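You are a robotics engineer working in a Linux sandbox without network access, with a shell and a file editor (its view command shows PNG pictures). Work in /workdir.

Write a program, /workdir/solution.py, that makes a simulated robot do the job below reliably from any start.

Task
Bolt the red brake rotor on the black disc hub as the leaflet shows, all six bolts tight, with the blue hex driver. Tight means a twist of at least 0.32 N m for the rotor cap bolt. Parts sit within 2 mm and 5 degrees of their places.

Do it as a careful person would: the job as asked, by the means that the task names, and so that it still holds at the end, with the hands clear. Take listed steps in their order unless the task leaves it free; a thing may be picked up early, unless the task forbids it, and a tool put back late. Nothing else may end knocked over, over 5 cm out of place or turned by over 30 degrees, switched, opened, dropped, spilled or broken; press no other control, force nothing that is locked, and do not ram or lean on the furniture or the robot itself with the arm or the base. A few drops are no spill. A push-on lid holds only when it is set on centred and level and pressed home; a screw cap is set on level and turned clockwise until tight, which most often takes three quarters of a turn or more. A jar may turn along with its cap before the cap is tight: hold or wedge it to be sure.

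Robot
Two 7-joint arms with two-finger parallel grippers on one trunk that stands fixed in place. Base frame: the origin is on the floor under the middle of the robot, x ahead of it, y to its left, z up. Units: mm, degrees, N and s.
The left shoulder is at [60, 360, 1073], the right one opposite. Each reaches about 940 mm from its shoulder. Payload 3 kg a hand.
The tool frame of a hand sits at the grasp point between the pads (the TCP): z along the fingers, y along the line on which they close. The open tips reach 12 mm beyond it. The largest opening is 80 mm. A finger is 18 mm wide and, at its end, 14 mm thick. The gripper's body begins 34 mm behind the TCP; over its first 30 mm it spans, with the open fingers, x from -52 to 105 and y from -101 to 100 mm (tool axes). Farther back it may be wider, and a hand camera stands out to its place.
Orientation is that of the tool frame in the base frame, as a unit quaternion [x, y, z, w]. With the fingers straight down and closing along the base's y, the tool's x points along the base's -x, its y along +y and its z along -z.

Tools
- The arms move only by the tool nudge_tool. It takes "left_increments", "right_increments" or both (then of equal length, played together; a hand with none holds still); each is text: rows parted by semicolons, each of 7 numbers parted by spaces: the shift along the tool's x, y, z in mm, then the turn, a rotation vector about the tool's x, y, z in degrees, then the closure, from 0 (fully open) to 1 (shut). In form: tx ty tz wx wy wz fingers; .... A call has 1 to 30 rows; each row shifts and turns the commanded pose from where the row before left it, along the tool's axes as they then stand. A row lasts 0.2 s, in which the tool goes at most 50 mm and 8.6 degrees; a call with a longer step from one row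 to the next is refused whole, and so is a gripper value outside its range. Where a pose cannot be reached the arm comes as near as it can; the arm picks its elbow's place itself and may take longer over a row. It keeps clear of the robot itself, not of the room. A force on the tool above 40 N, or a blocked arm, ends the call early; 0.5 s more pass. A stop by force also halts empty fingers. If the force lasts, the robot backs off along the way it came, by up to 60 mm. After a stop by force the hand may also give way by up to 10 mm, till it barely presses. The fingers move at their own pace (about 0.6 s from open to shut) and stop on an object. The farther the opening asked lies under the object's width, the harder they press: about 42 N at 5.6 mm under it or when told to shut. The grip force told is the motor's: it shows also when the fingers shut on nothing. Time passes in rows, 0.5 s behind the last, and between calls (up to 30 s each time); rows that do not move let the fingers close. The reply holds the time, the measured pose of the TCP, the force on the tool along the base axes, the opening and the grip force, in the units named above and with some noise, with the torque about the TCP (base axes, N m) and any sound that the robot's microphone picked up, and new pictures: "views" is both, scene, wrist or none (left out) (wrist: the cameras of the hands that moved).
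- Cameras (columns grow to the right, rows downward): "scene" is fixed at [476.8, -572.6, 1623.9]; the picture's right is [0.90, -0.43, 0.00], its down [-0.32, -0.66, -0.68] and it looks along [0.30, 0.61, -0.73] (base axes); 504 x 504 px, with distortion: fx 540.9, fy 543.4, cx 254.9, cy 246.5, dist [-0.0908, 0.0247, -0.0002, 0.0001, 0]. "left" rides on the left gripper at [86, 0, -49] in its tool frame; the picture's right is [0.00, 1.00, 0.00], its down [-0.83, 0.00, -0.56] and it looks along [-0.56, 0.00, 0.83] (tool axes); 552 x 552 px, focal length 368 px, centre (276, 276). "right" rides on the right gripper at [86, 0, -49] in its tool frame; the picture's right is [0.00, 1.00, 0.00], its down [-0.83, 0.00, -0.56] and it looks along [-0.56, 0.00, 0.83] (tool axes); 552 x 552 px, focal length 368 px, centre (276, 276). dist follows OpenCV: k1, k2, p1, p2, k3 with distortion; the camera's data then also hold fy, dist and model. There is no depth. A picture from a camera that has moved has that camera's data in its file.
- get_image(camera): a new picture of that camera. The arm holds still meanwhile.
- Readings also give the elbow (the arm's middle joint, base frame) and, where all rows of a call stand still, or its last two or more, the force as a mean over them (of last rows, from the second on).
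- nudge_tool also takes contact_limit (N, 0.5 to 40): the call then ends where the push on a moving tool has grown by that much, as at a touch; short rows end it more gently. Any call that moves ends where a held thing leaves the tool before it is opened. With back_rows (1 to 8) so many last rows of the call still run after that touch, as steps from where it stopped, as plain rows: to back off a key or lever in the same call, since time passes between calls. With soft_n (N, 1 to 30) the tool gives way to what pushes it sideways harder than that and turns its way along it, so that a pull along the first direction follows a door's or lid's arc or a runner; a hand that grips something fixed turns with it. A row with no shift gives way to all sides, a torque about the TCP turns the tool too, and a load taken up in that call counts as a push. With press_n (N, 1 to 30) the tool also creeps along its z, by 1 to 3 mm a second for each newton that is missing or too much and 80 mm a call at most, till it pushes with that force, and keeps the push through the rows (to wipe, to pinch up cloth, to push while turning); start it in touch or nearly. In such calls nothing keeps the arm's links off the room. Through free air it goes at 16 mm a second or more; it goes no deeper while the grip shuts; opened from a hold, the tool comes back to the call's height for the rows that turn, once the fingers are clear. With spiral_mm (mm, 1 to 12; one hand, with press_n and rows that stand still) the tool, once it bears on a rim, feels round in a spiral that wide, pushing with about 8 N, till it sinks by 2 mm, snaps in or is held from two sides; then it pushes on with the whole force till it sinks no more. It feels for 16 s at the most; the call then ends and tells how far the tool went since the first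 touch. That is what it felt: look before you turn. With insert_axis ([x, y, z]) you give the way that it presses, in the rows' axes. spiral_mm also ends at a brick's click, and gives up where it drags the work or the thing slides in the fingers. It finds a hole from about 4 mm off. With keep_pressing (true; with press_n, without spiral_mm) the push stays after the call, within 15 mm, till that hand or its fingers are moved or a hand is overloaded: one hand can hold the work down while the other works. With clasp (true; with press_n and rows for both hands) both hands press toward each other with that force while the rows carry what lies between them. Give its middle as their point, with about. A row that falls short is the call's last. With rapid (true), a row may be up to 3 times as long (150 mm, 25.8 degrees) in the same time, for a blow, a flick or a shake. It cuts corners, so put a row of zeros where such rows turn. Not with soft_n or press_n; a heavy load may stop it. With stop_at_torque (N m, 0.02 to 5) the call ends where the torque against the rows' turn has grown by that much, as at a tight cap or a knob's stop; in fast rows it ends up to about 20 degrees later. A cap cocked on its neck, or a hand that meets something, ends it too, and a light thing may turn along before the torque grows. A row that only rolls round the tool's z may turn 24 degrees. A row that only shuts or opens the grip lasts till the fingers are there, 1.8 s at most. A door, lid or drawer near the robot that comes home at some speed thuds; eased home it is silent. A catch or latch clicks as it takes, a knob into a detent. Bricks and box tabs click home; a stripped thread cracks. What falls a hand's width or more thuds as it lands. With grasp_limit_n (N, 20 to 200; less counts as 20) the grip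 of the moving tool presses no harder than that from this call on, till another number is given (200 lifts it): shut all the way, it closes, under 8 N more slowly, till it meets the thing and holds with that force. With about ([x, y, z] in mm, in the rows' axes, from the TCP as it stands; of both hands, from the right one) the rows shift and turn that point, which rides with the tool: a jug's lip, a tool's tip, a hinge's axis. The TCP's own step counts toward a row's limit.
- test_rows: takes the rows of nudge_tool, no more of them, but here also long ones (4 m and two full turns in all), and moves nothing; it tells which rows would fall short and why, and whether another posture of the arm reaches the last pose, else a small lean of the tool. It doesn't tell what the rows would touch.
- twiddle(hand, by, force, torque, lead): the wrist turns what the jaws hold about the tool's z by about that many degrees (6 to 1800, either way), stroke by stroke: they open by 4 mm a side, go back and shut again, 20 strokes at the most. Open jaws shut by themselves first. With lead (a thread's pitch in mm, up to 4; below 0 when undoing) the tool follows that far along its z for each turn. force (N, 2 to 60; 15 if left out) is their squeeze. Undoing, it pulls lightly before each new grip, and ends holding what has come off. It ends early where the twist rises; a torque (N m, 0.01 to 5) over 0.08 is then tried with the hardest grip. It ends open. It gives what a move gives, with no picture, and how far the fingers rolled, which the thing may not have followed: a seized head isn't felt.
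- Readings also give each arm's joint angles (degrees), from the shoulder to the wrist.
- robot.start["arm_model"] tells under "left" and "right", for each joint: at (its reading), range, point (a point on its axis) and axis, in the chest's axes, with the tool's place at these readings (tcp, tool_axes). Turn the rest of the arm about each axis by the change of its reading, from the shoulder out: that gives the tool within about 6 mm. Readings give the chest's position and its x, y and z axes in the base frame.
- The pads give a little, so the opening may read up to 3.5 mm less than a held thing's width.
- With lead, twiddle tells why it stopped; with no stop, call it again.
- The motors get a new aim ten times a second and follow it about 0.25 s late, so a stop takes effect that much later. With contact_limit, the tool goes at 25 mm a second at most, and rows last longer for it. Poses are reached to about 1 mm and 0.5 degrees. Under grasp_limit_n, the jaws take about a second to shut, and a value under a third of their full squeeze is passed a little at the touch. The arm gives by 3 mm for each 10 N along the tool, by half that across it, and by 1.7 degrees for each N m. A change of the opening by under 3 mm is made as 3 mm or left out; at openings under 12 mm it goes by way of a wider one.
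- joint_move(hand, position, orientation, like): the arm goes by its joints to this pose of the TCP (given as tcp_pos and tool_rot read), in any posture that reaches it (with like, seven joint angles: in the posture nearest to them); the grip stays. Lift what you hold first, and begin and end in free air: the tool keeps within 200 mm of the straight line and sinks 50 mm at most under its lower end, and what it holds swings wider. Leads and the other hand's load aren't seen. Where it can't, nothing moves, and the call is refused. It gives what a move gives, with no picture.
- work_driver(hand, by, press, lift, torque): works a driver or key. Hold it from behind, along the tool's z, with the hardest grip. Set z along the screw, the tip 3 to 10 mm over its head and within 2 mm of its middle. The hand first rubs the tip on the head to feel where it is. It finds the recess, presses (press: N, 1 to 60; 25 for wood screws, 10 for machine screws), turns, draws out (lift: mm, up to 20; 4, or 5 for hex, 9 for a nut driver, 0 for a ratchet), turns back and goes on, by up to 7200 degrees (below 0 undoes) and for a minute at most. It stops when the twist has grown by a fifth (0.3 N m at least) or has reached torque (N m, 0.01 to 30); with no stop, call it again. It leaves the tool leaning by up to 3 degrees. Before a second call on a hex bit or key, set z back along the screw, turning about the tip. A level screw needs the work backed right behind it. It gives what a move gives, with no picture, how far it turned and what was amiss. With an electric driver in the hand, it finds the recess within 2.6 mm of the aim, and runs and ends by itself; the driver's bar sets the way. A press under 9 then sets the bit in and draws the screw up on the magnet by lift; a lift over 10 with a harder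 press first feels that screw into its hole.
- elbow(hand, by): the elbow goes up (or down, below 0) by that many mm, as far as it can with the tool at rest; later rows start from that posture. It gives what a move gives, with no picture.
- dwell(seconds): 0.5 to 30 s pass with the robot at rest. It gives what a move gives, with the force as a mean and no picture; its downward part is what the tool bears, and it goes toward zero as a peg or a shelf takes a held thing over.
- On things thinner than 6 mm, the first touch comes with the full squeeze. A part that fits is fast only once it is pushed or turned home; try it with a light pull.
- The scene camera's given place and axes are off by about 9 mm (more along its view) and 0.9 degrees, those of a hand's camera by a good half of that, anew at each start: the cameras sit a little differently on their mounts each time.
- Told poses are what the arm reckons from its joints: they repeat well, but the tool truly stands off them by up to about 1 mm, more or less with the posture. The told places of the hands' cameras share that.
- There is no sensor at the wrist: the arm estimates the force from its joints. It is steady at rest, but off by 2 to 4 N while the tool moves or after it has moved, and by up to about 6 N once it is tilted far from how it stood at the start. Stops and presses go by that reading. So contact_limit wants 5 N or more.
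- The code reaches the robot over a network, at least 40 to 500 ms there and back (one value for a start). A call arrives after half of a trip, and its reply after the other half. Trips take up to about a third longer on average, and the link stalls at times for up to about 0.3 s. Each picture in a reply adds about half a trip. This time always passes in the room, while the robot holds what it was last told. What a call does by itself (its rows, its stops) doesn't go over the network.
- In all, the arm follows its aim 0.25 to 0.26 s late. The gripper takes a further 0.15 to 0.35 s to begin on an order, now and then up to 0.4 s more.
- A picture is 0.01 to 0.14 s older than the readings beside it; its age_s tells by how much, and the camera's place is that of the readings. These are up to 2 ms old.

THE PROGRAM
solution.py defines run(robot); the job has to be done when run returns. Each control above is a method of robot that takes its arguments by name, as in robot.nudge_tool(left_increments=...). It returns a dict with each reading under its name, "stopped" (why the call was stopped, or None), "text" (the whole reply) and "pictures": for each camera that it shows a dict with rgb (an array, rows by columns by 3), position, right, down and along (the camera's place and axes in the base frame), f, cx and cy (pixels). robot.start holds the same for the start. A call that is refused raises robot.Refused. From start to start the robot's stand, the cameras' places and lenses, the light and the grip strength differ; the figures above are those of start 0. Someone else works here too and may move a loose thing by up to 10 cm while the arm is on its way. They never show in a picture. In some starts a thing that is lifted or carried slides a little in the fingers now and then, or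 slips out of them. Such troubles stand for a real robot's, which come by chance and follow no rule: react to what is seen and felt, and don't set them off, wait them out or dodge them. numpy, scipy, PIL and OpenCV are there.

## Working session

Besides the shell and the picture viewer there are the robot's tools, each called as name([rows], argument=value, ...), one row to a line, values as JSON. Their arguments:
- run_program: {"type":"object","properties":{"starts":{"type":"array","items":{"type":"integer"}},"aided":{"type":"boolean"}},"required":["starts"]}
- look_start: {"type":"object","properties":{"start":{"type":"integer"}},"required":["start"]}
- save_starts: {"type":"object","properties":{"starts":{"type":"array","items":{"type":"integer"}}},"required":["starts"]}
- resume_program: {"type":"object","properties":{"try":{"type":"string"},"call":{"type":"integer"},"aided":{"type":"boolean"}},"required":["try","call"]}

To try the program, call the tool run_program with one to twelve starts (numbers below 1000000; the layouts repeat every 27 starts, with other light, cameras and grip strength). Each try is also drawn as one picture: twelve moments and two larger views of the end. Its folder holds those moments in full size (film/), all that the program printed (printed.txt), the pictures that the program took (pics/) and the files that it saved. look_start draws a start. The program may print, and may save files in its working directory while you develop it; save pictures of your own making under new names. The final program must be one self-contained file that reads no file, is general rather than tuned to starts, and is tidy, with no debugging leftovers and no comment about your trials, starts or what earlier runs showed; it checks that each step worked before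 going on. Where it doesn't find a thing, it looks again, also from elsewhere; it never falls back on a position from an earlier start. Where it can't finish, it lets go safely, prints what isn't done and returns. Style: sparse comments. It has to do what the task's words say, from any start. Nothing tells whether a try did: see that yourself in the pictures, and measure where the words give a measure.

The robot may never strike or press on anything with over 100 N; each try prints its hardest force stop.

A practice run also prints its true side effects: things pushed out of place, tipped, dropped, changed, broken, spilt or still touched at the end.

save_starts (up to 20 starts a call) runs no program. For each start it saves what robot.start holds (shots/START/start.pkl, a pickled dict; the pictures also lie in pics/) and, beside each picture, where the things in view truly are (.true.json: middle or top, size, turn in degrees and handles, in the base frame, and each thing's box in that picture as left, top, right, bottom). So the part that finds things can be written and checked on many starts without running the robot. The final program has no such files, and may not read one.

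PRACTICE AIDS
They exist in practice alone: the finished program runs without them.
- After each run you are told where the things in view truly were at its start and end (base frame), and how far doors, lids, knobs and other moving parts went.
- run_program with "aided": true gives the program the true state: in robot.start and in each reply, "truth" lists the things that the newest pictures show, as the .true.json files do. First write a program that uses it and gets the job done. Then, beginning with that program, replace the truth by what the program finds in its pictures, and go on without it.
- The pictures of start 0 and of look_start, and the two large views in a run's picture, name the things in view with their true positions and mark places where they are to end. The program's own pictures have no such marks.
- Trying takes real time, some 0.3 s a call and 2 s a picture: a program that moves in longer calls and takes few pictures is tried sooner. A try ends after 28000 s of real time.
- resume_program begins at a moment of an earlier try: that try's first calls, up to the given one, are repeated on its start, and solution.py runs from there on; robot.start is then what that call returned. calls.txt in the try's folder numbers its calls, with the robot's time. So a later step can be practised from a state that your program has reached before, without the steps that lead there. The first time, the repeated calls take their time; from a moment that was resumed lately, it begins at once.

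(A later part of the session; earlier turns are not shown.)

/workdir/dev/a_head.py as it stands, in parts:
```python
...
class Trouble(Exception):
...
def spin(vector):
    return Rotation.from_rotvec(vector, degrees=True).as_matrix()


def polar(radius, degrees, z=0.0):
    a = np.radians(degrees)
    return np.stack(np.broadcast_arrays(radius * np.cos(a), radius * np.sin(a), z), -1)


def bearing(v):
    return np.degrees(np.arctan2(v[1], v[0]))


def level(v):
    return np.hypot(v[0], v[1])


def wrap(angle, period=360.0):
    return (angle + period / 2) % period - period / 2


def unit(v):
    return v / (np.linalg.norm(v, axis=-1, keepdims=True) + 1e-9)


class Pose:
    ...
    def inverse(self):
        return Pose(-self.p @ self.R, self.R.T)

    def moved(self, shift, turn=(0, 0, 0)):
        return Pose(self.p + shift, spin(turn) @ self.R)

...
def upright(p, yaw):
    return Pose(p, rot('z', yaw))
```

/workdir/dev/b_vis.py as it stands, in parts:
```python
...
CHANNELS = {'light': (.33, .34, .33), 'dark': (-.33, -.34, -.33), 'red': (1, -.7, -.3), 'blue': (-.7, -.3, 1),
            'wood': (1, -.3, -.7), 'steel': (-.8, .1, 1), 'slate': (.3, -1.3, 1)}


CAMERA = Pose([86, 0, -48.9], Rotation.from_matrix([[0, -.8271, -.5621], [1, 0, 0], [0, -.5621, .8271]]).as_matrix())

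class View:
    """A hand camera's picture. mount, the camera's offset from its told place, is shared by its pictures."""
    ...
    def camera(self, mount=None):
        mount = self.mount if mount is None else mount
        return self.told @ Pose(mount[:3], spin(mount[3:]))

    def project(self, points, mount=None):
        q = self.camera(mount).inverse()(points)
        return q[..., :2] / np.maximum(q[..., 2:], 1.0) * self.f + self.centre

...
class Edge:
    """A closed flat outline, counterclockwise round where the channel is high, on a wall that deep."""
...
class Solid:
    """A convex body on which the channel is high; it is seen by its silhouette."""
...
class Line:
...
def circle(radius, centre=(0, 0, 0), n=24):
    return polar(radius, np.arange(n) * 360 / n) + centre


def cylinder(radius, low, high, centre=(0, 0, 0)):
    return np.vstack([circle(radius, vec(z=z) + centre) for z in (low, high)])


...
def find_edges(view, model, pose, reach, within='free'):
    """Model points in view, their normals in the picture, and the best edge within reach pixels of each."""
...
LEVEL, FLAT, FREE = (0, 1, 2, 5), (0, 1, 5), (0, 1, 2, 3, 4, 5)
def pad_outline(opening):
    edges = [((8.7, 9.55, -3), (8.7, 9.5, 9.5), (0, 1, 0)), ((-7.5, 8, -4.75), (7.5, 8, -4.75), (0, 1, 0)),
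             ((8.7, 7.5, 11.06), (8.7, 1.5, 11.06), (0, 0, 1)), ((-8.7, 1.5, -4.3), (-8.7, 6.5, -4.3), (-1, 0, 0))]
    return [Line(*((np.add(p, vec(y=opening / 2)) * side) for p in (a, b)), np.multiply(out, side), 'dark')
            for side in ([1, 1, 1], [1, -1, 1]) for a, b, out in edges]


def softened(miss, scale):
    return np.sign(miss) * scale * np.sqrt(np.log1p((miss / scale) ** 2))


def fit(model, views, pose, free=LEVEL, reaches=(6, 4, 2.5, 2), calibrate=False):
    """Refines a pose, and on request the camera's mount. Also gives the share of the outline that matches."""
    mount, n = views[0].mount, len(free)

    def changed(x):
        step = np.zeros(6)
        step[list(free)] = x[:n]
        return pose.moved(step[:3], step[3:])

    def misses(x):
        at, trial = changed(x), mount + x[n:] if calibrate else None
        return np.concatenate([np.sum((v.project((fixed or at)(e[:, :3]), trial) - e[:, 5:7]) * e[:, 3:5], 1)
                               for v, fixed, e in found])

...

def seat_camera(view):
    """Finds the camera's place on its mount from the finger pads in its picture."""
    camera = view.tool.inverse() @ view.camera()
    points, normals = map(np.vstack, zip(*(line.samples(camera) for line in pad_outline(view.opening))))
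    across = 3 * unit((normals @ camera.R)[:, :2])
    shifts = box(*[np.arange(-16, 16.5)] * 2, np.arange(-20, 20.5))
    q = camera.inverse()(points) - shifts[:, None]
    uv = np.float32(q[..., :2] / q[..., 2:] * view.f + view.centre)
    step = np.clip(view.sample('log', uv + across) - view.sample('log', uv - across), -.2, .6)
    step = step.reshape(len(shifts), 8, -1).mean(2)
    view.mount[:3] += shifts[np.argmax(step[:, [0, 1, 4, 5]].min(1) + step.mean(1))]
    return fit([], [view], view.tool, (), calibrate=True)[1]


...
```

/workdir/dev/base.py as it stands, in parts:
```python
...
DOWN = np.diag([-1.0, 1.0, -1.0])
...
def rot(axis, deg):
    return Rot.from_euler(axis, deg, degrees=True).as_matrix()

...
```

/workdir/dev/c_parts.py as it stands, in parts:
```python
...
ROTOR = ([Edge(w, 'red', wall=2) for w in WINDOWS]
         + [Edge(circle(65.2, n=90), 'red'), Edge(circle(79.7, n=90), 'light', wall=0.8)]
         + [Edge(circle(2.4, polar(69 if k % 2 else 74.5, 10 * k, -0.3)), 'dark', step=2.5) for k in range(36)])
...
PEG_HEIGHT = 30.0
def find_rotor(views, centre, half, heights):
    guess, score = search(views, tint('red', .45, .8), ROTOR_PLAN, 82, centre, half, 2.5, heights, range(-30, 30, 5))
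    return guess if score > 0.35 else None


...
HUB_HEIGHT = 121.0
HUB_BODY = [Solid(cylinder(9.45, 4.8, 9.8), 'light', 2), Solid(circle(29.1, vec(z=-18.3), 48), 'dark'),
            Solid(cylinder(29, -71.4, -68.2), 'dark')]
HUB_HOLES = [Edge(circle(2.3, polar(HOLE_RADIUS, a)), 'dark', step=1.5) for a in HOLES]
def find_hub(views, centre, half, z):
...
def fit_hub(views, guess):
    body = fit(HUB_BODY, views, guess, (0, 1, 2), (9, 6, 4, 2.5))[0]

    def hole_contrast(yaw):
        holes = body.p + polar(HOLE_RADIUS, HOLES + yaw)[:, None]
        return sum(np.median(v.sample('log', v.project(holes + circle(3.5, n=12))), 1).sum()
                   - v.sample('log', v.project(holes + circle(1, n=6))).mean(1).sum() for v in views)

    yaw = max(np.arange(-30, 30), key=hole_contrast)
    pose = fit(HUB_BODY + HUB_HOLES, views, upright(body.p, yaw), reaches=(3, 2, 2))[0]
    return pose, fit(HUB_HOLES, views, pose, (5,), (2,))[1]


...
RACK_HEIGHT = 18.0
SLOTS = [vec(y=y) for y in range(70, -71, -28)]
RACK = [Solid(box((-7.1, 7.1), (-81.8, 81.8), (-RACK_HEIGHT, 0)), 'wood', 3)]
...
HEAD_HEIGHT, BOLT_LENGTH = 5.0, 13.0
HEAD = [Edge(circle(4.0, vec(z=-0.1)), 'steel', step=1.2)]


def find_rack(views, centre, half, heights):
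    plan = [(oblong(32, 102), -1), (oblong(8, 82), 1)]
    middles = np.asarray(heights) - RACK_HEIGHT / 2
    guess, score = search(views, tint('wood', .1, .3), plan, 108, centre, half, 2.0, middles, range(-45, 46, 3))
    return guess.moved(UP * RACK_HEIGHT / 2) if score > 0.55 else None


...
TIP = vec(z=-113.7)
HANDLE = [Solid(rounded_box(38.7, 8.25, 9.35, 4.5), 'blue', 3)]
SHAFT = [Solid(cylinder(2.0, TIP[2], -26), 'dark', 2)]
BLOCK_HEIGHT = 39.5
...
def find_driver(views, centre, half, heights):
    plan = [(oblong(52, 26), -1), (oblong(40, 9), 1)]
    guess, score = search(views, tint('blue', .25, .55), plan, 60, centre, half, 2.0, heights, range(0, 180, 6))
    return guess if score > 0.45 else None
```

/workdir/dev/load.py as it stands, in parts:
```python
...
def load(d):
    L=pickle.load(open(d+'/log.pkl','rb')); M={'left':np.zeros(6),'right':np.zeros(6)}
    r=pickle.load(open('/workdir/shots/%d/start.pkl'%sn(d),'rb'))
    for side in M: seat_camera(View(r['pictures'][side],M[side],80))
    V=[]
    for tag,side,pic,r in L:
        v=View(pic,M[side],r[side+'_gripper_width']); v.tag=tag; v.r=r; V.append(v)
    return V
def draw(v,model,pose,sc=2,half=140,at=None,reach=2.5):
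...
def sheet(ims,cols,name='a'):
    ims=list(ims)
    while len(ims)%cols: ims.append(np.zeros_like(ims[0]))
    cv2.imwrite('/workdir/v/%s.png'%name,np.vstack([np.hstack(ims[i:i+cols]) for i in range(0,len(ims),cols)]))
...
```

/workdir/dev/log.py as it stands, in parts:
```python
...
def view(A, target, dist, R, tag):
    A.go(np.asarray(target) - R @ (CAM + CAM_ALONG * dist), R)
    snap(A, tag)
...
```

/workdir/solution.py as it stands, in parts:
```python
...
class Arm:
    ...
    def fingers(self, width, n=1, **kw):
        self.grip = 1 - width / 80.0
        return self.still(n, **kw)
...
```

View /workdir/v/a.png

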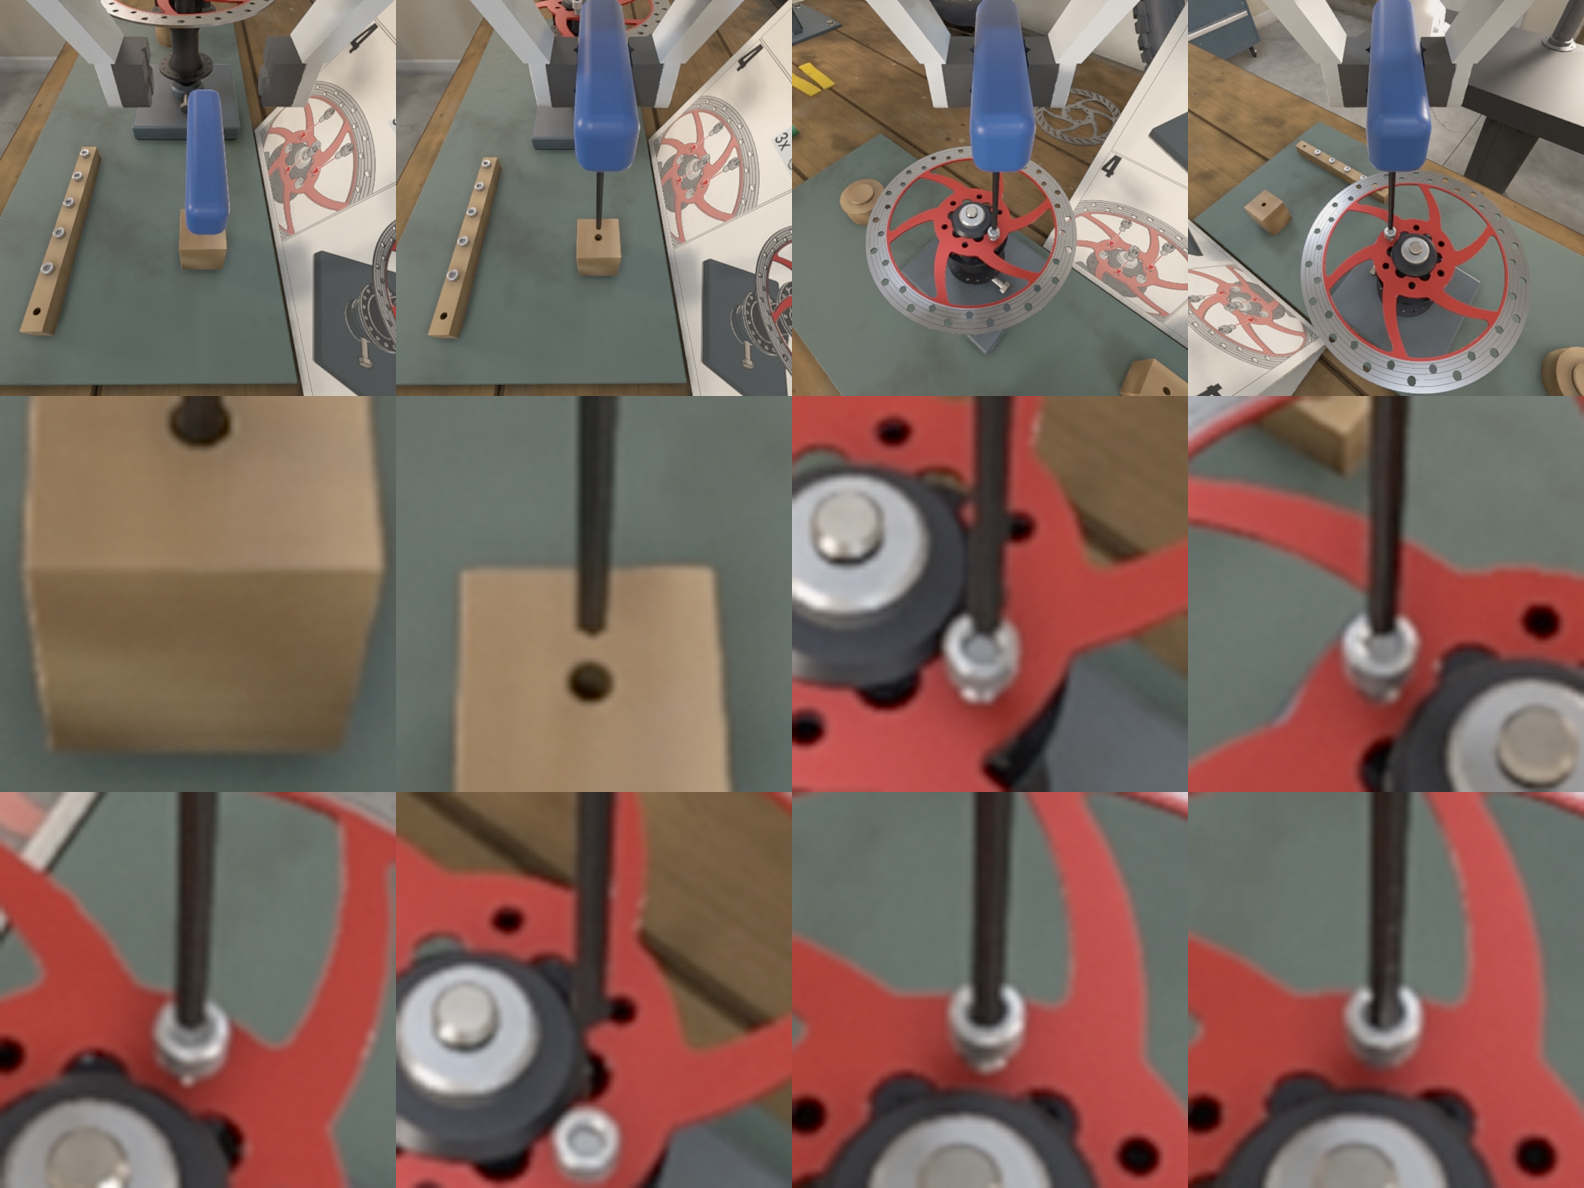

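```bash
cd /workdir; python3 - <<'E'
s=open('dev/b_vis.py').read()
s=s.replace("""            'wood': (1, -.3, -.7), 'steel': (-.8, .1, 1), 'slate': (.3, -1.3, 1)}


CAMERA""","""            'wood': (1, -.3, -.7), 'steel': (-.8, .1, 1), 'cool': (0, .5, .5)}
CAMERA""")
old=s[s.index("def fit(model"):s.index("def seat_camera")]
new='''def misses(view, pose, edges, mount=None):
    return np.sum((view.project(pose(edges[:, :3]), mount) - edges[:, 5:7]) * edges[:, 3:5], 1)


def match(model, views, pose):
    """The share of the outline that lies on edges, in the picture where it is least."""
    found = [(v, find_edges(v, model, pose, 2)) for v in views]
    return min(np.sum((abs(misses(v, pose, e)) < 1) & (e[:, 7] > 0.25)) / max(len(e), 10) for v, e in found)


def fit(model, views, pose, free=LEVEL, reaches=(6, 4, 2.5, 2), calibrate=False):
    """Refines the free parts of a pose and, on request, the camera's mount."""
    mount, n = views[0].mount, len(free)

    def changed(x):
        step = np.zeros(6)
        step[list(free)] = x[:n]
        return pose.moved(step[:3], step[3:])

    def cost(x):
        at, trial = changed(x), mount + x[n:] if calibrate else None
        miss = np.concatenate([misses(v, fixed or at, e, trial) for v, fixed, e in found])
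        prior = trial / np.repeat([5, .5 if model else .01], 3) if calibrate else []
        return np.r_[softened(miss, reach / 4) * np.sqrt(weights), prior, x[:n] * 0.02]

    for reach in reaches:
        found = [(v, None, find_edges(v, model, pose, reach)) for v in views if model]
        if calibrate:
            found += [(v, v.tool, find_edges(v, pad_outline(v.opening), v.tool, reach, 'all')) for v in views]
        weights = np.concatenate([e[:, 7] for _, _, e in found])
        if weights.sum() < 4:
            break
        x = least_squares(cost, np.zeros(n + 6 * calibrate), x_scale='jac', max_nfev=15).x
        pose = changed(x)
        if calibrate:
            mount += x[n:]
    return pose


'''
s=s.replace(old,new).replace("    return fit([], [view], view.tool, (), calibrate=True)[1]","    fit([], [view], view.tool, (), calibrate=True)")
open('dev/b_vis.py','w').write(s)
s=open('dev/c_parts.py').read()
s=s.replace("(9, 6, 4, 2.5))[0]","(9, 6, 4, 2.5))")
s=s.replace("""    pose = fit(HUB_BODY + HUB_HOLES, views, upright(body.p, yaw), reaches=(3, 2, 2))[0]
    return pose, fit(HUB_HOLES, views, pose, (5,), (2,))[1]""","""    return fit(HUB_BODY + HUB_HOLES, views, upright(body.p, yaw), reaches=(3, 2, 2))""")
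s=s.replace("""HEAD = [Edge(circle(4.0, vec(z=-0.1)), 'steel', step=1.2)]""","""HEAD = [Edge(circle(4.0, vec(z=-0.1)), 'steel', step=1.2)]
SHANK = [Edge(circle(2.3, vec(z=0.2 - BOLT_LENGTH))[::-1], 'cool', step=0.5)]""")
s=s.replace("""SHAFT = [Solid(cylinder(2.0, TIP[2], -26), 'dark', 2)]""","""SHAFT = [Solid(cylinder(2.0, 0, 35), 'dark', 1)]""")
open('dev/c_parts.py','w').write(s)
E
cat > dev/t16.py <<'E'
exec(open('/workdir/dev/load.py').read())
ims=[]
V=load('/workdir/runs/011_start1')
SH=[Solid(cylinder(2.35,-13,-8),'cool',.6)]
for v in (V[3],V[4]):
    g=v.tool@Pose([0,0,6],DOWN); b=fit(SH,[v],g,(0,1),(5,3,2)); print((v.tool.inverse()@b).p,match(SH,[v],b))
    ims.append(draw(v,SH,b,5,40))
V=load('/workdir/runs/012_start1');W=load('/workdir/runs/013_start1')
for v in (V[3],V[4],V[8],W[0]):
    h=fit(HANDLE,[v],v.tool@Pose([0,0,2],DOWN),(0,1,2)); t=fit(SHAFT,[v],Pose(h(TIP),h.R),(0,1),(6,4,2)); print((v.tool.inverse()@h).p,match(HANDLE,[v],h),(v.tool.inverse()@t).p,match(SHAFT,[v],t))
    ims.append(draw(v,SHAFT,t,5,40))
V=load('/workdir/runs/010_start1')
for v in (V[2],V[3]):
    best=None
    for sd in (90,-90):
        g=v.tool@Pose(polar(71.2,17,2),rot('z',17+sd)@DOWN).inverse()
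        h=fit(ROTOR,[v],g,FREE); q=match(ROTOR,[v],h); print(sd,g.p,h.p,h.yaw,h.tilt,q)
        if best is None or q>best[0]: best=q,h
    ims.append(cv2.resize(draw(v,ROTOR,best[1],1,276),(400,400)))
sheet(ims,4)
E
python3 dev/t16.py
```

```text
[1.55 0.18 6.  ] 0.3103448275862069
[ 1.74 -0.2   6.01] 0.5652173913043478
[0.55 0.04 2.61] 0.9705882352941176 [ -0.17  -0.15 116.3 ] 0.9518072289156626
[ 0.92 -0.05  2.44] 0.9411764705882353 [  0.21   0.09 116.14] 0.5662650602409639
[0.62 0.01 1.89] 0.8857142857142857 [  0.08   0.17 115.59] 0.7108433734939759
[ 0.25 -0.12  3.04] 0.8823529411764706 [ -0.34  -0.01 116.74] 0.9518072289156626
90 [573.18 302.91 865.89] [565.46 298.44 875.08] -67.55770307825007 4.909946312087059 0.1032258064516129
-90 [658.87 189.18 866.19] [658.42 189.57 864.72] 109.84843558802143 0.448801254249822 0.7189189189189189
90 [642.54 155.5  952.78] [641.36 155.25 955.97] -88.19307744948185 1.9856864795780007 0.10526315789473684
-90 [684.48  19.41 952.72] [684.29  19.99 951.15] 90.02449109013642 0.4043479824649741 0.7945945945945946
```

View /workdir/v/a.png

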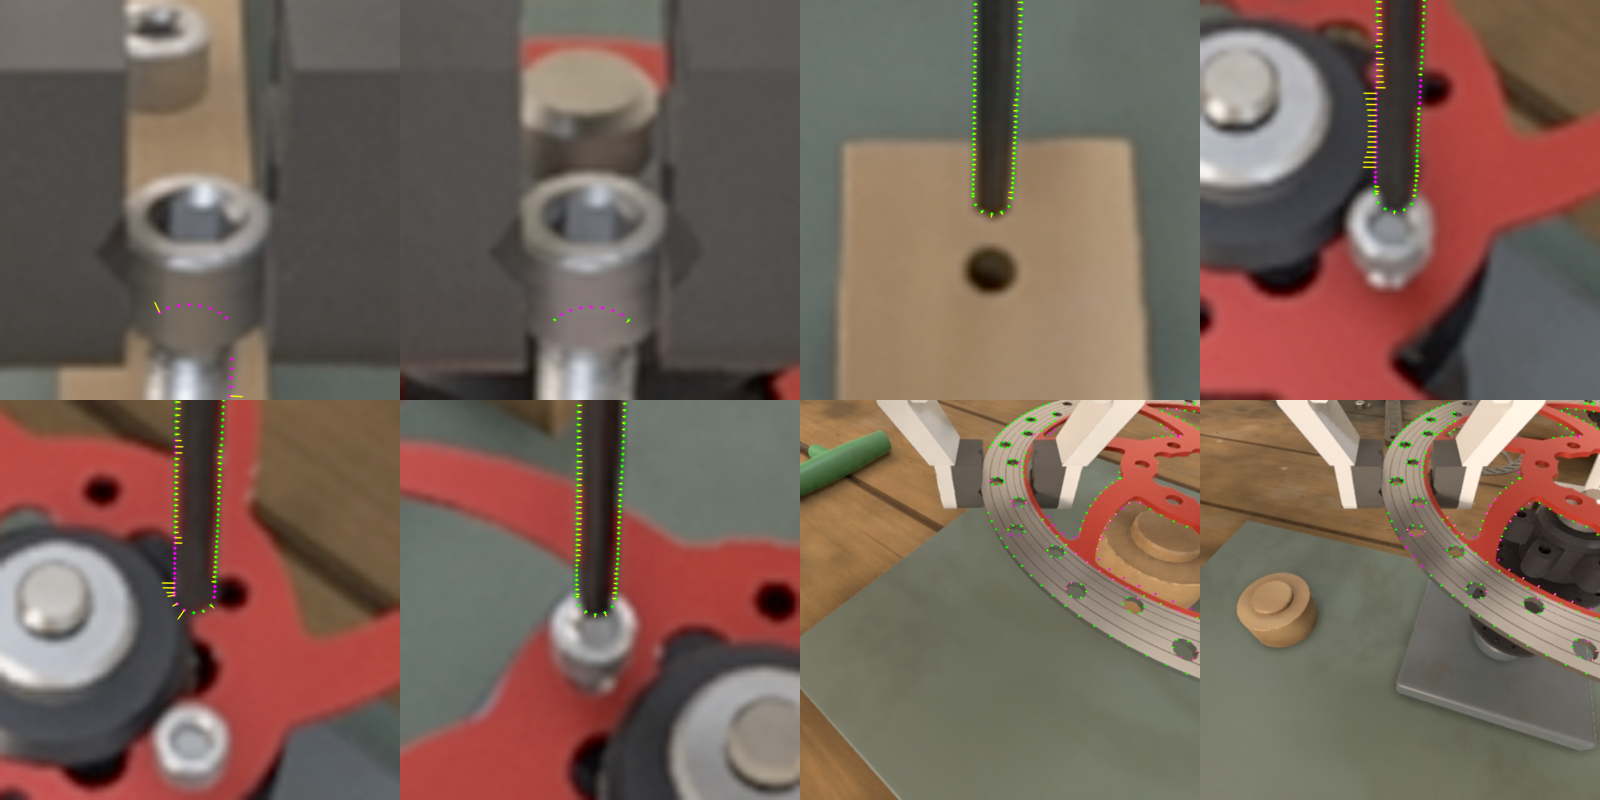

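```bash
cd /workdir; python3 - <<'E'
s=open('dev/c_parts.py').read()
s=s.replace("""SHANK = [Edge(circle(2.3, vec(z=0.2 - BOLT_LENGTH))[::-1], 'cool', step=0.5)]""","""SHANK = [Solid(cylinder(2.35, -BOLT_LENGTH, -6), 'cool', 0.5)]""")
open('dev/c_parts.py','w').write(s)
E
cat > dev/d_arm.py <<'E'


# ---------------------------------------------------------------- the arms

REACH, ROLLS = 709.0, (-112, 195)
FINGERTIP = 12.0
# Boxes (x range, y range, front z) in the tool frame; each runs back along the arm without end.
HAND = [((-22, 22), (-104, 104), -34), ((-52, 0), (-18, 18), -38), ((0, 105), (-15, 15), -38),
        ((-44, 44), (-44, 44), -100), ((-75, -20), (-75, -20), -105)]


def hand_pose(p, yaw, pitch=0.0):
    """Fingers down. At yaw 0 the camera is on the robot's side; a pitch swings the fingers away from the camera."""
    return Pose(p, rot('z', yaw) @ rot('y', -pitch) @ DOWN)


def gap(boxes, points):
    x, y, z = points.T
    return min(np.sqrt((x - np.clip(x, *xs)) ** 2 + (y - np.clip(y, *ys)) ** 2 + np.maximum(z - front, 0) ** 2).min()
               for xs, ys, front in boxes)


def hand_clearance(tool, points):
    return gap(HAND, tool.inverse()(points))


def finger_clearance(tool, opening, points):
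    return gap([((-9.2, 9.2), sorted(side * (opening / 2 + np.array(ys))), front) for side in (1, -1)
                for ys, front in (((0, 14.5), FINGERTIP), ((8, 30), -4))], tool.inverse()(points))


class Arm:
    def __init__(self, robot, side):
        self.robot, self.side, self.hand = robot, side, 1 if side == 'right' else -1
        self.shoulder = robot.start['chest position'] + vec(60, -360 * self.hand)
        self.mount, self.bias = np.zeros(6), vec()
        self.closure, self.floor, self.overhang = 0.0, 1000.0, 0.0
        self.read(robot.start)
        self.aim = self.pose
        seat_camera(View(robot.start['pictures'][side], self.mount, self.width))

    def read(self, reply):
        p, quaternion, self.width, torque = (reply[f'{self.side}_{name}']
                                             for name in ('tcp_pos', 'tool_rot', 'gripper_width', 'torque'))
        self.pose = Pose(p + self.bias, Rotation.from_quat(quaternion).as_matrix())
        self.twist = -self.pose.R[:, 2] @ torque

    def spare(self, pose):
        """How much farther the arm could stretch at this pose."""
        x, y, z = pose.inverse()(self.shoulder) + vec(z=207)
        return REACH - np.hypot(z, np.hypot(x, y) - 88)

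    def split(self, pose):
        """Place, lean (a rotation vector) and yaw, the yaw unwound to the wrist's range."""
        lean = unit(np.cross(pose.R[:, 2], UP)) * pose.tilt
        azimuth = bearing(pose.p - self.shoulder)
        roll = self.hand * (bearing(spin(-lean) @ -pose.R[:, 0]) - azimuth)
        return np.r_[pose.p, lean, azimuth + self.hand * (wrap(roll - 45) + 45)]

    def can_roll(self, pose):
        return ROLLS[0] <= self.hand * (self.split(pose)[6] - bearing(pose.p - self.shoulder)) <= ROLLS[1]

    def reaches(self, pose):
        return self.spare(pose) >= 0 and self.can_roll(pose)

    def yaw_at(self, place, roll):
        return bearing(place - self.shoulder) + self.hand * roll

    def leaned(self, pose, pivot):
        """The pose, swung about the pivot toward the shoulder until the arm reaches it."""
        axis = unit(np.cross(UP, self.shoulder - pivot))
        for angle in np.arange(0, 45, 0.25):
            swung = Pose(pivot, spin(axis * angle)) @ pose.moved(-pivot)
            if self.spare(swung) >= 0:
                return swung
        raise Trouble(f'out of the {self.side} arm\'s reach')

    def send(self, rows, **options):
        """Runs the rows; tells whether one of the stops that were asked for ended them."""
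        text = '; '.join(' '.join(f'{v:.4f}' for v in (*row, self.closure)) for row in rows)
        reply = self.robot.nudge_tool(**{f'{self.side}_increments': text}, **options)
        self.read(reply)
        stop = reply['stopped']
        if stop or 'out of reach' in reply['text']:
            self.aim = self.pose
        if stop and not any(word in stop for word in ('asked', 'sank', 'felt')):
            raise Trouble(f'the {self.side} hand was {stop}')
        return bool(stop)

    def go(self, *goals, mm=45.0, degrees=8.0, hold=0, **options):
        poses, start = [], self.split(self.aim)
        for end in map(self.split, goals):
            step = end - start
            n = int(np.ceil(max(np.linalg.norm(step[:3]) / mm, np.linalg.norm(step[3:]) / degrees) - 1e-3))
            poses += [Pose(s[:3], spin(s[3:6]) @ rot('z', s[6]) @ DOWN) for s in np.linspace(start, end, n + 1)[1:]]
            start = end
        poses += [poses[-1] if poses else self.aim] * hold
        for first in range(0, len(poses), 30):
            rows = []
            for pose in poses[first:first + 30]:
                step, self.aim = self.aim.inverse() @ pose, pose
                rows.append([*step.p, *Rotation.from_matrix(step.R).as_rotvec(degrees=True)])
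            if self.send(rows, **options):
                return True
        return False

    def travel(self, goal, **options):
        """Back along the fingers until all is clear, across, and in along the fingers."""
        def raised(pose):
            rise = max(0, self.floor + self.overhang - pose.p[2])
            return self.leaned(pose @ Pose(vec(z=rise / pose.R[2, 2])), pose.p)

        self.go(raised(self.aim), raised(goal), goal, **options)

    def touch(self, goal, mm=1.0, limit=5):
        return self.go(goal, mm=mm, contact_limit=limit)

    def open(self, width):
        self.closure = 1 - width / 80
        self.go(hold=1)

    def shut(self, width, name):
        self.closure = 1.0
        self.go(hold=1)
        self.go(hold=1)
        self.check_hold(width, name)

    def check_hold(self, width, name):
        if abs(self.width - width) > 2:
            raise Trouble(f'the {name} is not in the fingers')

    def look(self):
        view = View(self.robot.get_image(camera=self.side)['pictures'][self.side], self.mount, self.width)
        self.bias += 0.3 * (view.tool.p - self.pose.p)
        self.aim = self.pose = view.tool
        return view

    def look_at(self, target, distance, roll=0.0, pitch=0.0):
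        R = hand_pose(target, self.yaw_at(target, roll), pitch).R
        self.travel(self.leaned(Pose(target - R @ CAMERA(vec(z=distance)), R), target), hold=2)
        return self.look()

    def park(self):
        self.travel(hand_pose(vec(400, -400 * self.hand, 1150), 0))
E
cat > dev/e_job.py <<'E'


# ---------------------------------------------------------------- the job

SHAPES = {
    'hub': np.vstack([circle(5, vec(z=15)), circle(9.5, vec(z=10)), circle(16, vec(z=4)), circle(29, vec(z=-18))]),
    'rotor': np.vstack([circle(r, n=r) for r in (80, 65, 50, 35)]),
    'rack': np.vstack([circle(4, slot + UP * HEAD_HEIGHT, 8) for slot in SLOTS]),
    'driver': np.vstack([box(np.arange(-39, 40, 6), (-8, 8), (9.5,)), box((-16, 0, 16), (-16, 0, 16), (-74,))])}
LOOKOUTS = [(vec(), -10), (vec(0, 110), -40), (vec(0, -110), 30), (vec(100), 10), (vec(-100), 0)]
DRIVING_RANGE = 746.0
RIM_GRIPS = [hand_pose(polar(71.2, a, 2), a + side) for a in range(17, 360, 60) for side in (90, -90)]
STROKE, PITCH = 300, 0.8


class Job:
    def __init__(self, robot):
        self.left, self.right = Arm(robot, 'left'), Arm(robot, 'right')
        self.at, self.board = {}, None
        self.slots, self.started, self.tight = list(SLOTS), [], []

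    def obstacles(self, *without):
        return np.vstack([pose(SHAPES[name]) for name, pose in self.at.items() if name not in without])

    # ------------------------------------------------------------ finding

    def seek(self, name, arm, centre, find, measure):
        """Looks round centre from one side after another, until a close look bears out what was found."""
        for shift, roll in LOOKOUTS:
            guess = find([arm.look_at(centre + shift, 380, roll)], centre + shift)
            pose = guess and measure(guess)
            if pose:
                self.at[name] = pose
                dbg(name, pose)  #D
                return pose
        raise Trouble(f'the {name} was not found')

    def calibrated(self, arm, model, views, guess):
        before = arm.mount.copy()
        pose = fit(model, views, guess, reaches=(8, 5, 3, 2), calibrate=True)
        dbg('cal', arm.mount, [match(model, [v], pose) for v in views])  #D
        if match(model, views, pose) > 0.5:
            return pose
        arm.mount[:] = before

    def locate_rotor(self, arm, centre, heights):
        def measure(guess):
            views = [arm.look_at(guess.p, 235, *turn) for turn in ((0, 12), (-50,), (50,))]
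            guess = find_rotor(views[:1], guess.p, 40, guess.p[2] + np.arange(-20, 21, 10))
            return guess and self.calibrated(arm, ROTOR, views, guess)

        return self.seek('rotor', arm, centre, lambda views, at: find_rotor(views, at, 200, heights), measure)

    def locate_rack(self, centre):
        def measure(guess):
            views = [self.right.look_at(guess.p, 240, *turn) for turn in ((0, 15), (-50,), (60,))]
            return self.calibrated(self.right, RACK, views, fit(RACK, views[:1], guess, FLAT, (10, 6)))

        heights = [self.board + RACK_HEIGHT]
        return self.seek('rack', self.right, centre, lambda views, at: find_rack(views, at, 220, heights), measure)

    def locate_driver(self, centre):
        def measure(guess):
            views = [self.right.look_at(guess.p, 180, roll) for roll in (70, 10)]
            pose = fit(HANDLE, views, guess, reaches=(10, 6, 3, 2))
            dbg('handle', match(HANDLE, views, pose))  #D
            return pose if match(HANDLE, views, pose) > 0.5 else None

        heights = [self.board - TIP[2]]
        return self.seek('driver', self.right, centre, lambda views, at: find_driver(views, at, 200, heights), measure)

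    def measure_hub(self, arm, guess):
        views = [arm.look_at(guess.p, 170, roll, 8) for roll in (-30, 30)]
        pose = fit_hub(views, guess)
        dbg('hub', pose, match(HUB_HOLES, views, pose), match(HUB_BODY, views, pose))  #D
        return pose if match(HUB_HOLES, views, pose) > 0.45 else None

    def locate_hub(self, arm, centre):
        z = self.board + HUB_HEIGHT
        return self.seek('hub', arm, vec(centre[0], centre[1], z - 40),
                         lambda views, at: find_hub(views, at, 130, z), lambda guess: self.measure_hub(arm, guess))

    def survey(self):
        rotor = self.locate_rotor(self.left, vec(720, 180, 840), np.arange(800, 881, 16))
        self.board = rotor.p[2] - PEG_HEIGHT
        self.left.floor = self.right.floor = self.board + HUB_HEIGHT + 50
        self.left.park()
        rack = self.locate_rack(vec(700, -170, self.board))
        self.locate_driver(vec(rack.p[0] + 80, rack.p[1], self.board + 80))
        self.locate_hub(self.right, (rotor.p + rack.p) / 2 + vec(30))

    # ------------------------------------------------------------ the hub

    def place_for_hub(self):
        """A place on the board where the driver stands upright over each hole, as far from the rest as may be."""
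        hub, rack = self.at['hub'], self.at['rack']

        def room(p):
            to_slot = min(level(p - rack(slot)) for slot in SLOTS)
            margins = (to_slot - 112, level(p - self.at['rotor'].p) - 118, level(p - self.at['driver'].p) - 125,
                       rack.inverse()(p)[0] + 30)
            return min(margins), min(to_slot, 145) - 0.15 * level(p - hub.p)

        places = [p for p in hub.p + box(np.arange(-180, 61, 3), np.arange(-150, 151, 3), [0])
                  if DRIVING_RANGE - 25 < level(p - self.right.shoulder) < DRIVING_RANGE and room(p)[0] >= 0]
        if not places:
            raise Trouble('there is no room for the hub within reach')
        return max(places, key=lambda p: room(p)[1])

    def bring_hub_near(self):
        hub = self.at['hub']
        if level(hub.p - self.right.shoulder) < DRIVING_RANGE + 7:
            return
        place = self.place_for_hub()
        dbg('place', place)  #D
        arm = min(self.left, self.right, key=lambda arm: level(hub.p - arm.shoulder))
        if arm is self.left:
            self.right.park()
            hub = self.measure_hub(arm, hub) or self.locate_hub(arm, hub.p)
        flange = hub.p - UP * 13.3
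        grip = arm.leaned(hand_pose(flange, arm.yaw_at(flange, 0)).moved(UP * 12), flange).moved(-UP * 12)
        arm.open(80)
        arm.travel(arm.leaned(grip @ Pose(vec(z=-45)), flange), hold=2)
        view = arm.look()
        seen = fit(HUB_BODY + HUB_HOLES, [view], hub, FLAT, (4, 2))
        dbg('over hub', seen, match(HUB_HOLES, [view], seen))  #D
        if match(HUB_HOLES, [view], seen) < 0.3:
            raise Trouble('the hub is not where it was')
        grip = grip.moved(seen.p - hub.p)
        if arm.touch(grip, 5, 8):
            raise Trouble('the fingers met something over the hub')
        arm.shut(57.5, 'hub')
        arm.go(grip.moved(UP * 11), mm=2, hold=2)
        arm.go(grip.moved(place - seen.p + UP * 11), mm=8, hold=2)
        arm.check_hold(57.5, 'hub')
        arm.go(grip.moved(place - seen.p), mm=1.5, hold=2)
        arm.open(80)
        arm.go(arm.aim @ Pose(vec(z=-45)), mm=12)
        self.at['hub'] = Pose(place, hub.R)
        if arm is self.right:
            self.right.park()

    # ------------------------------------------------------------ the rotor

    def mount_rotor(self):
        arm = self.left
        self.right.park()
        hub = self.at['hub'] = self.measure_hub(arm, self.at['hub']) or self.locate_hub(arm, self.at['hub'].p)
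        rotor = self.at['rotor']
        seat = upright(hub.p + 2 * UP, rotor.yaw + wrap(hub.yaw - rotor.yaw, 60))
        others = self.obstacles('rotor')

        def merit(grip):
            tools = [rotor @ grip, seat @ grip, (rotor @ grip).moved(UP * 140)]
            if not all(map(arm.reaches, tools)):
                return -np.inf
            return min(min(hand_clearance(t, others) for t in tools), 20) - 0.02 * level(tools[0].p - arm.shoulder)

        grip = max(RIM_GRIPS, key=merit)
        dbg('grip', grip, merit(grip))  #D
        arm.open(28)
        arm.travel((rotor @ grip).moved(UP * 30), hold=2)
        view = arm.look()
        rotor = fit(ROTOR, [view], rotor, FLAT)
        dbg('over rotor', rotor, match(ROTOR, [view], rotor))  #D
        if match(ROTOR, [view], rotor) < 0.45:
            raise Trouble('the rotor is not where it was')
        if arm.touch(rotor @ grip, 4, 8):
            raise Trouble('the fingers met the rotor')
        arm.shut(17.3, 'rotor')
        arm.go(arm.aim.moved(UP * 20), mm=4)
        arm.overhang = 0
        arm.travel((seat @ grip).moved(UP * 30), mm=25, degrees=5, hold=2)
        for height in (5, 0):
            view = arm.look()
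            held = fit(ROTOR, [view], view.tool @ grip.inverse(), FREE)
            grip = held.inverse() @ view.tool
            dbg('held', held, match(ROTOR, [view], held), grip)  #D
            if height and arm.touch((seat @ grip).moved(UP * height), 3, 6):
                raise Trouble('the rotor met the hub')
            arm.go(hold=1)
        arm.go((seat @ grip).moved(UP * 3))
        touched = arm.touch((seat @ grip).moved(-UP * 3), 0.6)
        dbg('set', touched, arm.pose @ grip.inverse())  #D
        arm.open(27)
        arm.go(arm.aim.moved(UP * 25), mm=5)
        views = [arm.look_at(hub.p, 190, roll, 5) for roll in (-30, 30)]
        rotor = self.at['rotor'] = fit(ROTOR, views, seat, FREE)
        cap = fit(HUB_BODY[:1], views, hub, (0, 1))
        dbg('mounted', rotor, match(ROTOR, views, rotor), cap, match(HUB_BODY[:1], views, cap), hub)  #D
        arm.park()


def run(robot):
    job = Job(robot)
    try:
        job.survey()
        mark(job, 'survey')  #D
        job.bring_hub_near()
        mark(job, 'hub')  #D
        job.mount_rotor()
        mark(job, 'rotor')  #D
    except Trouble as trouble:
        print('Not done:', trouble)
E
cat > dev/z_debug.py <<'E'


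# ---------------------------------------------------------------- development only
import pickle, sys, time, traceback
np.set_printoptions(suppress=True, precision=2, linewidth=220)
LOG, STATE = [], {'calls': 0, 'time': 0.0, 'seen': set(), 'out': open('trace.txt', 'w')}
Pose.__repr__ = lambda s: '<%.2f %.2f %.2f y%.2f t%.2f>' % (*s.p, s.yaw, s.tilt)


def dbg(*items):
    def show(v):
        return '%.2f' % v if isinstance(v, float) else '[%s]' % ' '.join(map(show, v)) if isinstance(v, (list, tuple)) else str(v)
    print('%4d %6.1f' % (STATE['calls'], STATE['time']), *map(show, items), file=STATE['out'], flush=True)


class Spy:
    def __init__(self, robot):
        self.robot, self.start, self.Refused = robot, robot.start, robot.Refused

    def __getattr__(self, name):
        def call(**kw):
            reply = getattr(self.robot, name)(**kw)
            STATE['calls'] += 1
            STATE['time'] = reply.get('time', STATE['time'])
            STATE['reply'] = reply
            if name == 'get_image':
                STATE['picture'] = reply['pictures'][kw['camera']]
                STATE['truth'] = reply.get('truth', [])
            return reply
        return call


_send, _look = Arm.send, Arm.look


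def send(self, rows, **options):
    try:
        return _send(self, rows, **options)
    finally:
        r, s = STATE['reply'], self.side
        dbg('   ', s[0], sys._getframe(1).f_code.co_name, len(rows), self.pose, 'e', self.pose.p - self.aim.p, 'f', r[s + '_ft_force'], 'tw', float(self.twist), 'w', self.width, 'g', r[s + '_grasp_force'],
            (r['stopped'] or '')[:100], 'OUT OF REACH' * ('out of reach' in r['text']), *[l for l in r['text'].split('\n') if 'sound' in l or 'first touch' in l])


def look(self):
    aim = self.aim
    view = _look(self)
    dbg('    look', len(LOG), 'e', view.tool.p - aim.p, Rotation.from_matrix(view.tool.R @ aim.R.T).as_rotvec(degrees=True), 'bias', self.bias)
    LOG.append(dict(side=self.side, mount=self.mount.copy(), width=self.width, truth=STATE['truth'], where=sys._getframe(1).f_code.co_name))
    pickle.dump(dict(LOG[-1], picture=STATE['picture']), open('v%03d.pkl' % (len(LOG) - 1), 'wb'))
    for t in STATE['truth']:
        key = str((t['name'], t['centre'], t['yaw'], t['tilt']))
        if key not in STATE['seen'] and any(w in t['name'] for w in ('brake rotor', 'hub', 'hex', 'bolt')) and t['centre'][2] != 825:
            STATE['seen'].add(key)
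            dbg('        TRUE', t['name'], t['centre'], t['yaw'], t['tilt'], t['foot_top_z'])
    return view


Arm.send, Arm.look = send, look


def mark(job, name):
    dbg('=====', name)
    print(name, STATE['calls'], STATE['time'])
    def plain(v):
        return ('Pose', v.p, v.R) if isinstance(v, Pose) else {k: plain(x) for k, x in v.items()} if isinstance(v, dict) else v
    state = {k: plain(v) for k, v in vars(job).items() if not isinstance(v, Arm)}
    for arm in (job.left, job.right):
        state[arm.side] = {k: plain(v) for k, v in vars(arm).items() if k != 'robot'}
    pickle.dump((STATE['calls'], state), open('state_%s.pkl' % name, 'wb'))


def restored(robot, state):
    def rich(v):
        return Pose(*v[1:]) if isinstance(v, tuple) and v and isinstance(v[0], str) and v[0] == 'Pose' else {k: rich(x) for k, x in v.items()} if isinstance(v, dict) else v
    STATE['calls'], state = state
    job = Job.__new__(Job)
    for side in ('left', 'right'):
        arm = Arm.__new__(Arm)
        vars(arm).update(rich(state.pop(side)), robot=robot)
        setattr(job, side, arm)
    vars(job).update(rich(state))
    return job


_run = run


def run(robot):
    _run(Spy(robot))
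E
cat > build.sh <<'E'
#!/bin/bash
# build.sh [final | extra files]
cd /workdir
if [ "$1" = final ]; then cat dev/{a_head,b_vis,c_parts,d_arm,e_job}.py | grep -v '#D$' > solution.py
else cat dev/{a_head,b_vis,c_parts,d_arm,e_job,z_debug}.py "$@" > solution.py; fi
python3 -c "import ast;ast.parse(open('solution.py').read())" && wc -l solution.py
E
chmod +x build.sh; ./build.sh; python3 -m pyflakes solution.py 2>&1 | head
```

```text
864 solution.py
python3.13: No module named pyflakes
```

run_program(starts=[0,4], aided=true)

```text
start 0: the program ran to its end; ended at 123 s after 71 calls; force stops 0; side effects: none; picture: runs/017_start0/film.png
truly, at the start (base frame, mm): red brake rotor middle [760.0, 240.0, 838.0], turned -70.0 degrees; rotor cap bolt middle [690.0, -30.0, 825.0], turned -90.0 degrees; rotor cap bolt middle [690.0, -58.0, 825.0], turned -90.0 degrees; rotor cap bolt middle [690.0, -86.0, 825.0], turned -90.0 degrees; rotor cap bolt middle [690.0, -114.0, 825.0], turned -90.0 degrees; rotor cap bolt middle [690.0, -142.0, 825.0], turned -90.0 degrees; rotor cap bolt middle [690.0, -170.0, 825.0], turned -90.0 degrees; blue hex driver middle [800.0, -120.0, 871.0], turned -90.0 degrees
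truly, at the end (base frame, mm): red brake rotor middle [664.0, 79.0, 931.0], turned -90.0 degrees; rotor cap bolt middle [690.0, -30.0, 825.0], turned -90.0 degrees; rotor cap bolt middle [690.0, -58.0, 825.0], turned -90.0 degrees; rotor cap bolt middle [690.0, -86.0, 825.0], turned -90.0 degrees; rotor cap bolt middle [690.0, -114.0, 825.0], turned -90.0 degrees; rotor cap bolt middle [690.0, -142.0, 825.0], turned -90.0 degrees; rotor cap bolt middle [690.0, -170.0, 825.0], turned -90.0 degrees
survey 29 48.0
hub 45 81.2
rotor 71 123.0

start 4: the program ran to its end; ended at 140 s after 73 calls; force stops 0; side effects: none; picture: runs/017_start4/film.png
truly, at the start (base frame, mm): red brake rotor middle [810.0, 140.0, 838.0], turned -70.0 degrees; rotor cap bolt middle [740.0, -130.0, 825.0], turned -90.0 degrees; rotor cap bolt middle [740.0, -158.0, 825.0], turned -90.0 degrees; rotor cap bolt middle [740.0, -186.0, 825.0], turned -90.0 degrees; rotor cap bolt middle [740.0, -214.0, 825.0], turned -90.0 degrees; rotor cap bolt middle [740.0, -242.0, 825.0], turned -90.0 degrees; rotor cap bolt middle [740.0, -270.0, 825.0], turned -90.0 degrees; blue hex driver middle [850.0, -220.0, 871.0], turned -90.0 degrees; rotor job board middle [790.0, -30.0, 824.0], turned -90.0 degrees; black disc hub middle [835.0, -30.0, 877.0], turned -90.0 degrees; green star driver middle [780.0, 429.0, 806.0], turned -90.0 degrees
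truly, at the end (base frame, mm): red brake rotor middle [805.0, -25.0, 931.0], turned -44.0 degrees; rotor cap bolt middle [740.0, -129.0, 825.0], turned -90.0 degrees; rotor cap bolt middle [740.0, -157.0, 825.0], turned -90.0 degrees; rotor cap bolt middle [740.0, -185.0, 825.0], turned -90.0 degrees; rotor cap bolt middle [740.0, -213.0, 825.0], turned -90.0 degrees; rotor cap bolt middle [740.0, -241.0, 825.0], turned -90.0 degrees; rotor cap bolt middle [740.0, -269.0, 825.0], turned -90.0 degrees
survey 29 51.8
hub 41 79.5
rotor 73 140.1
```

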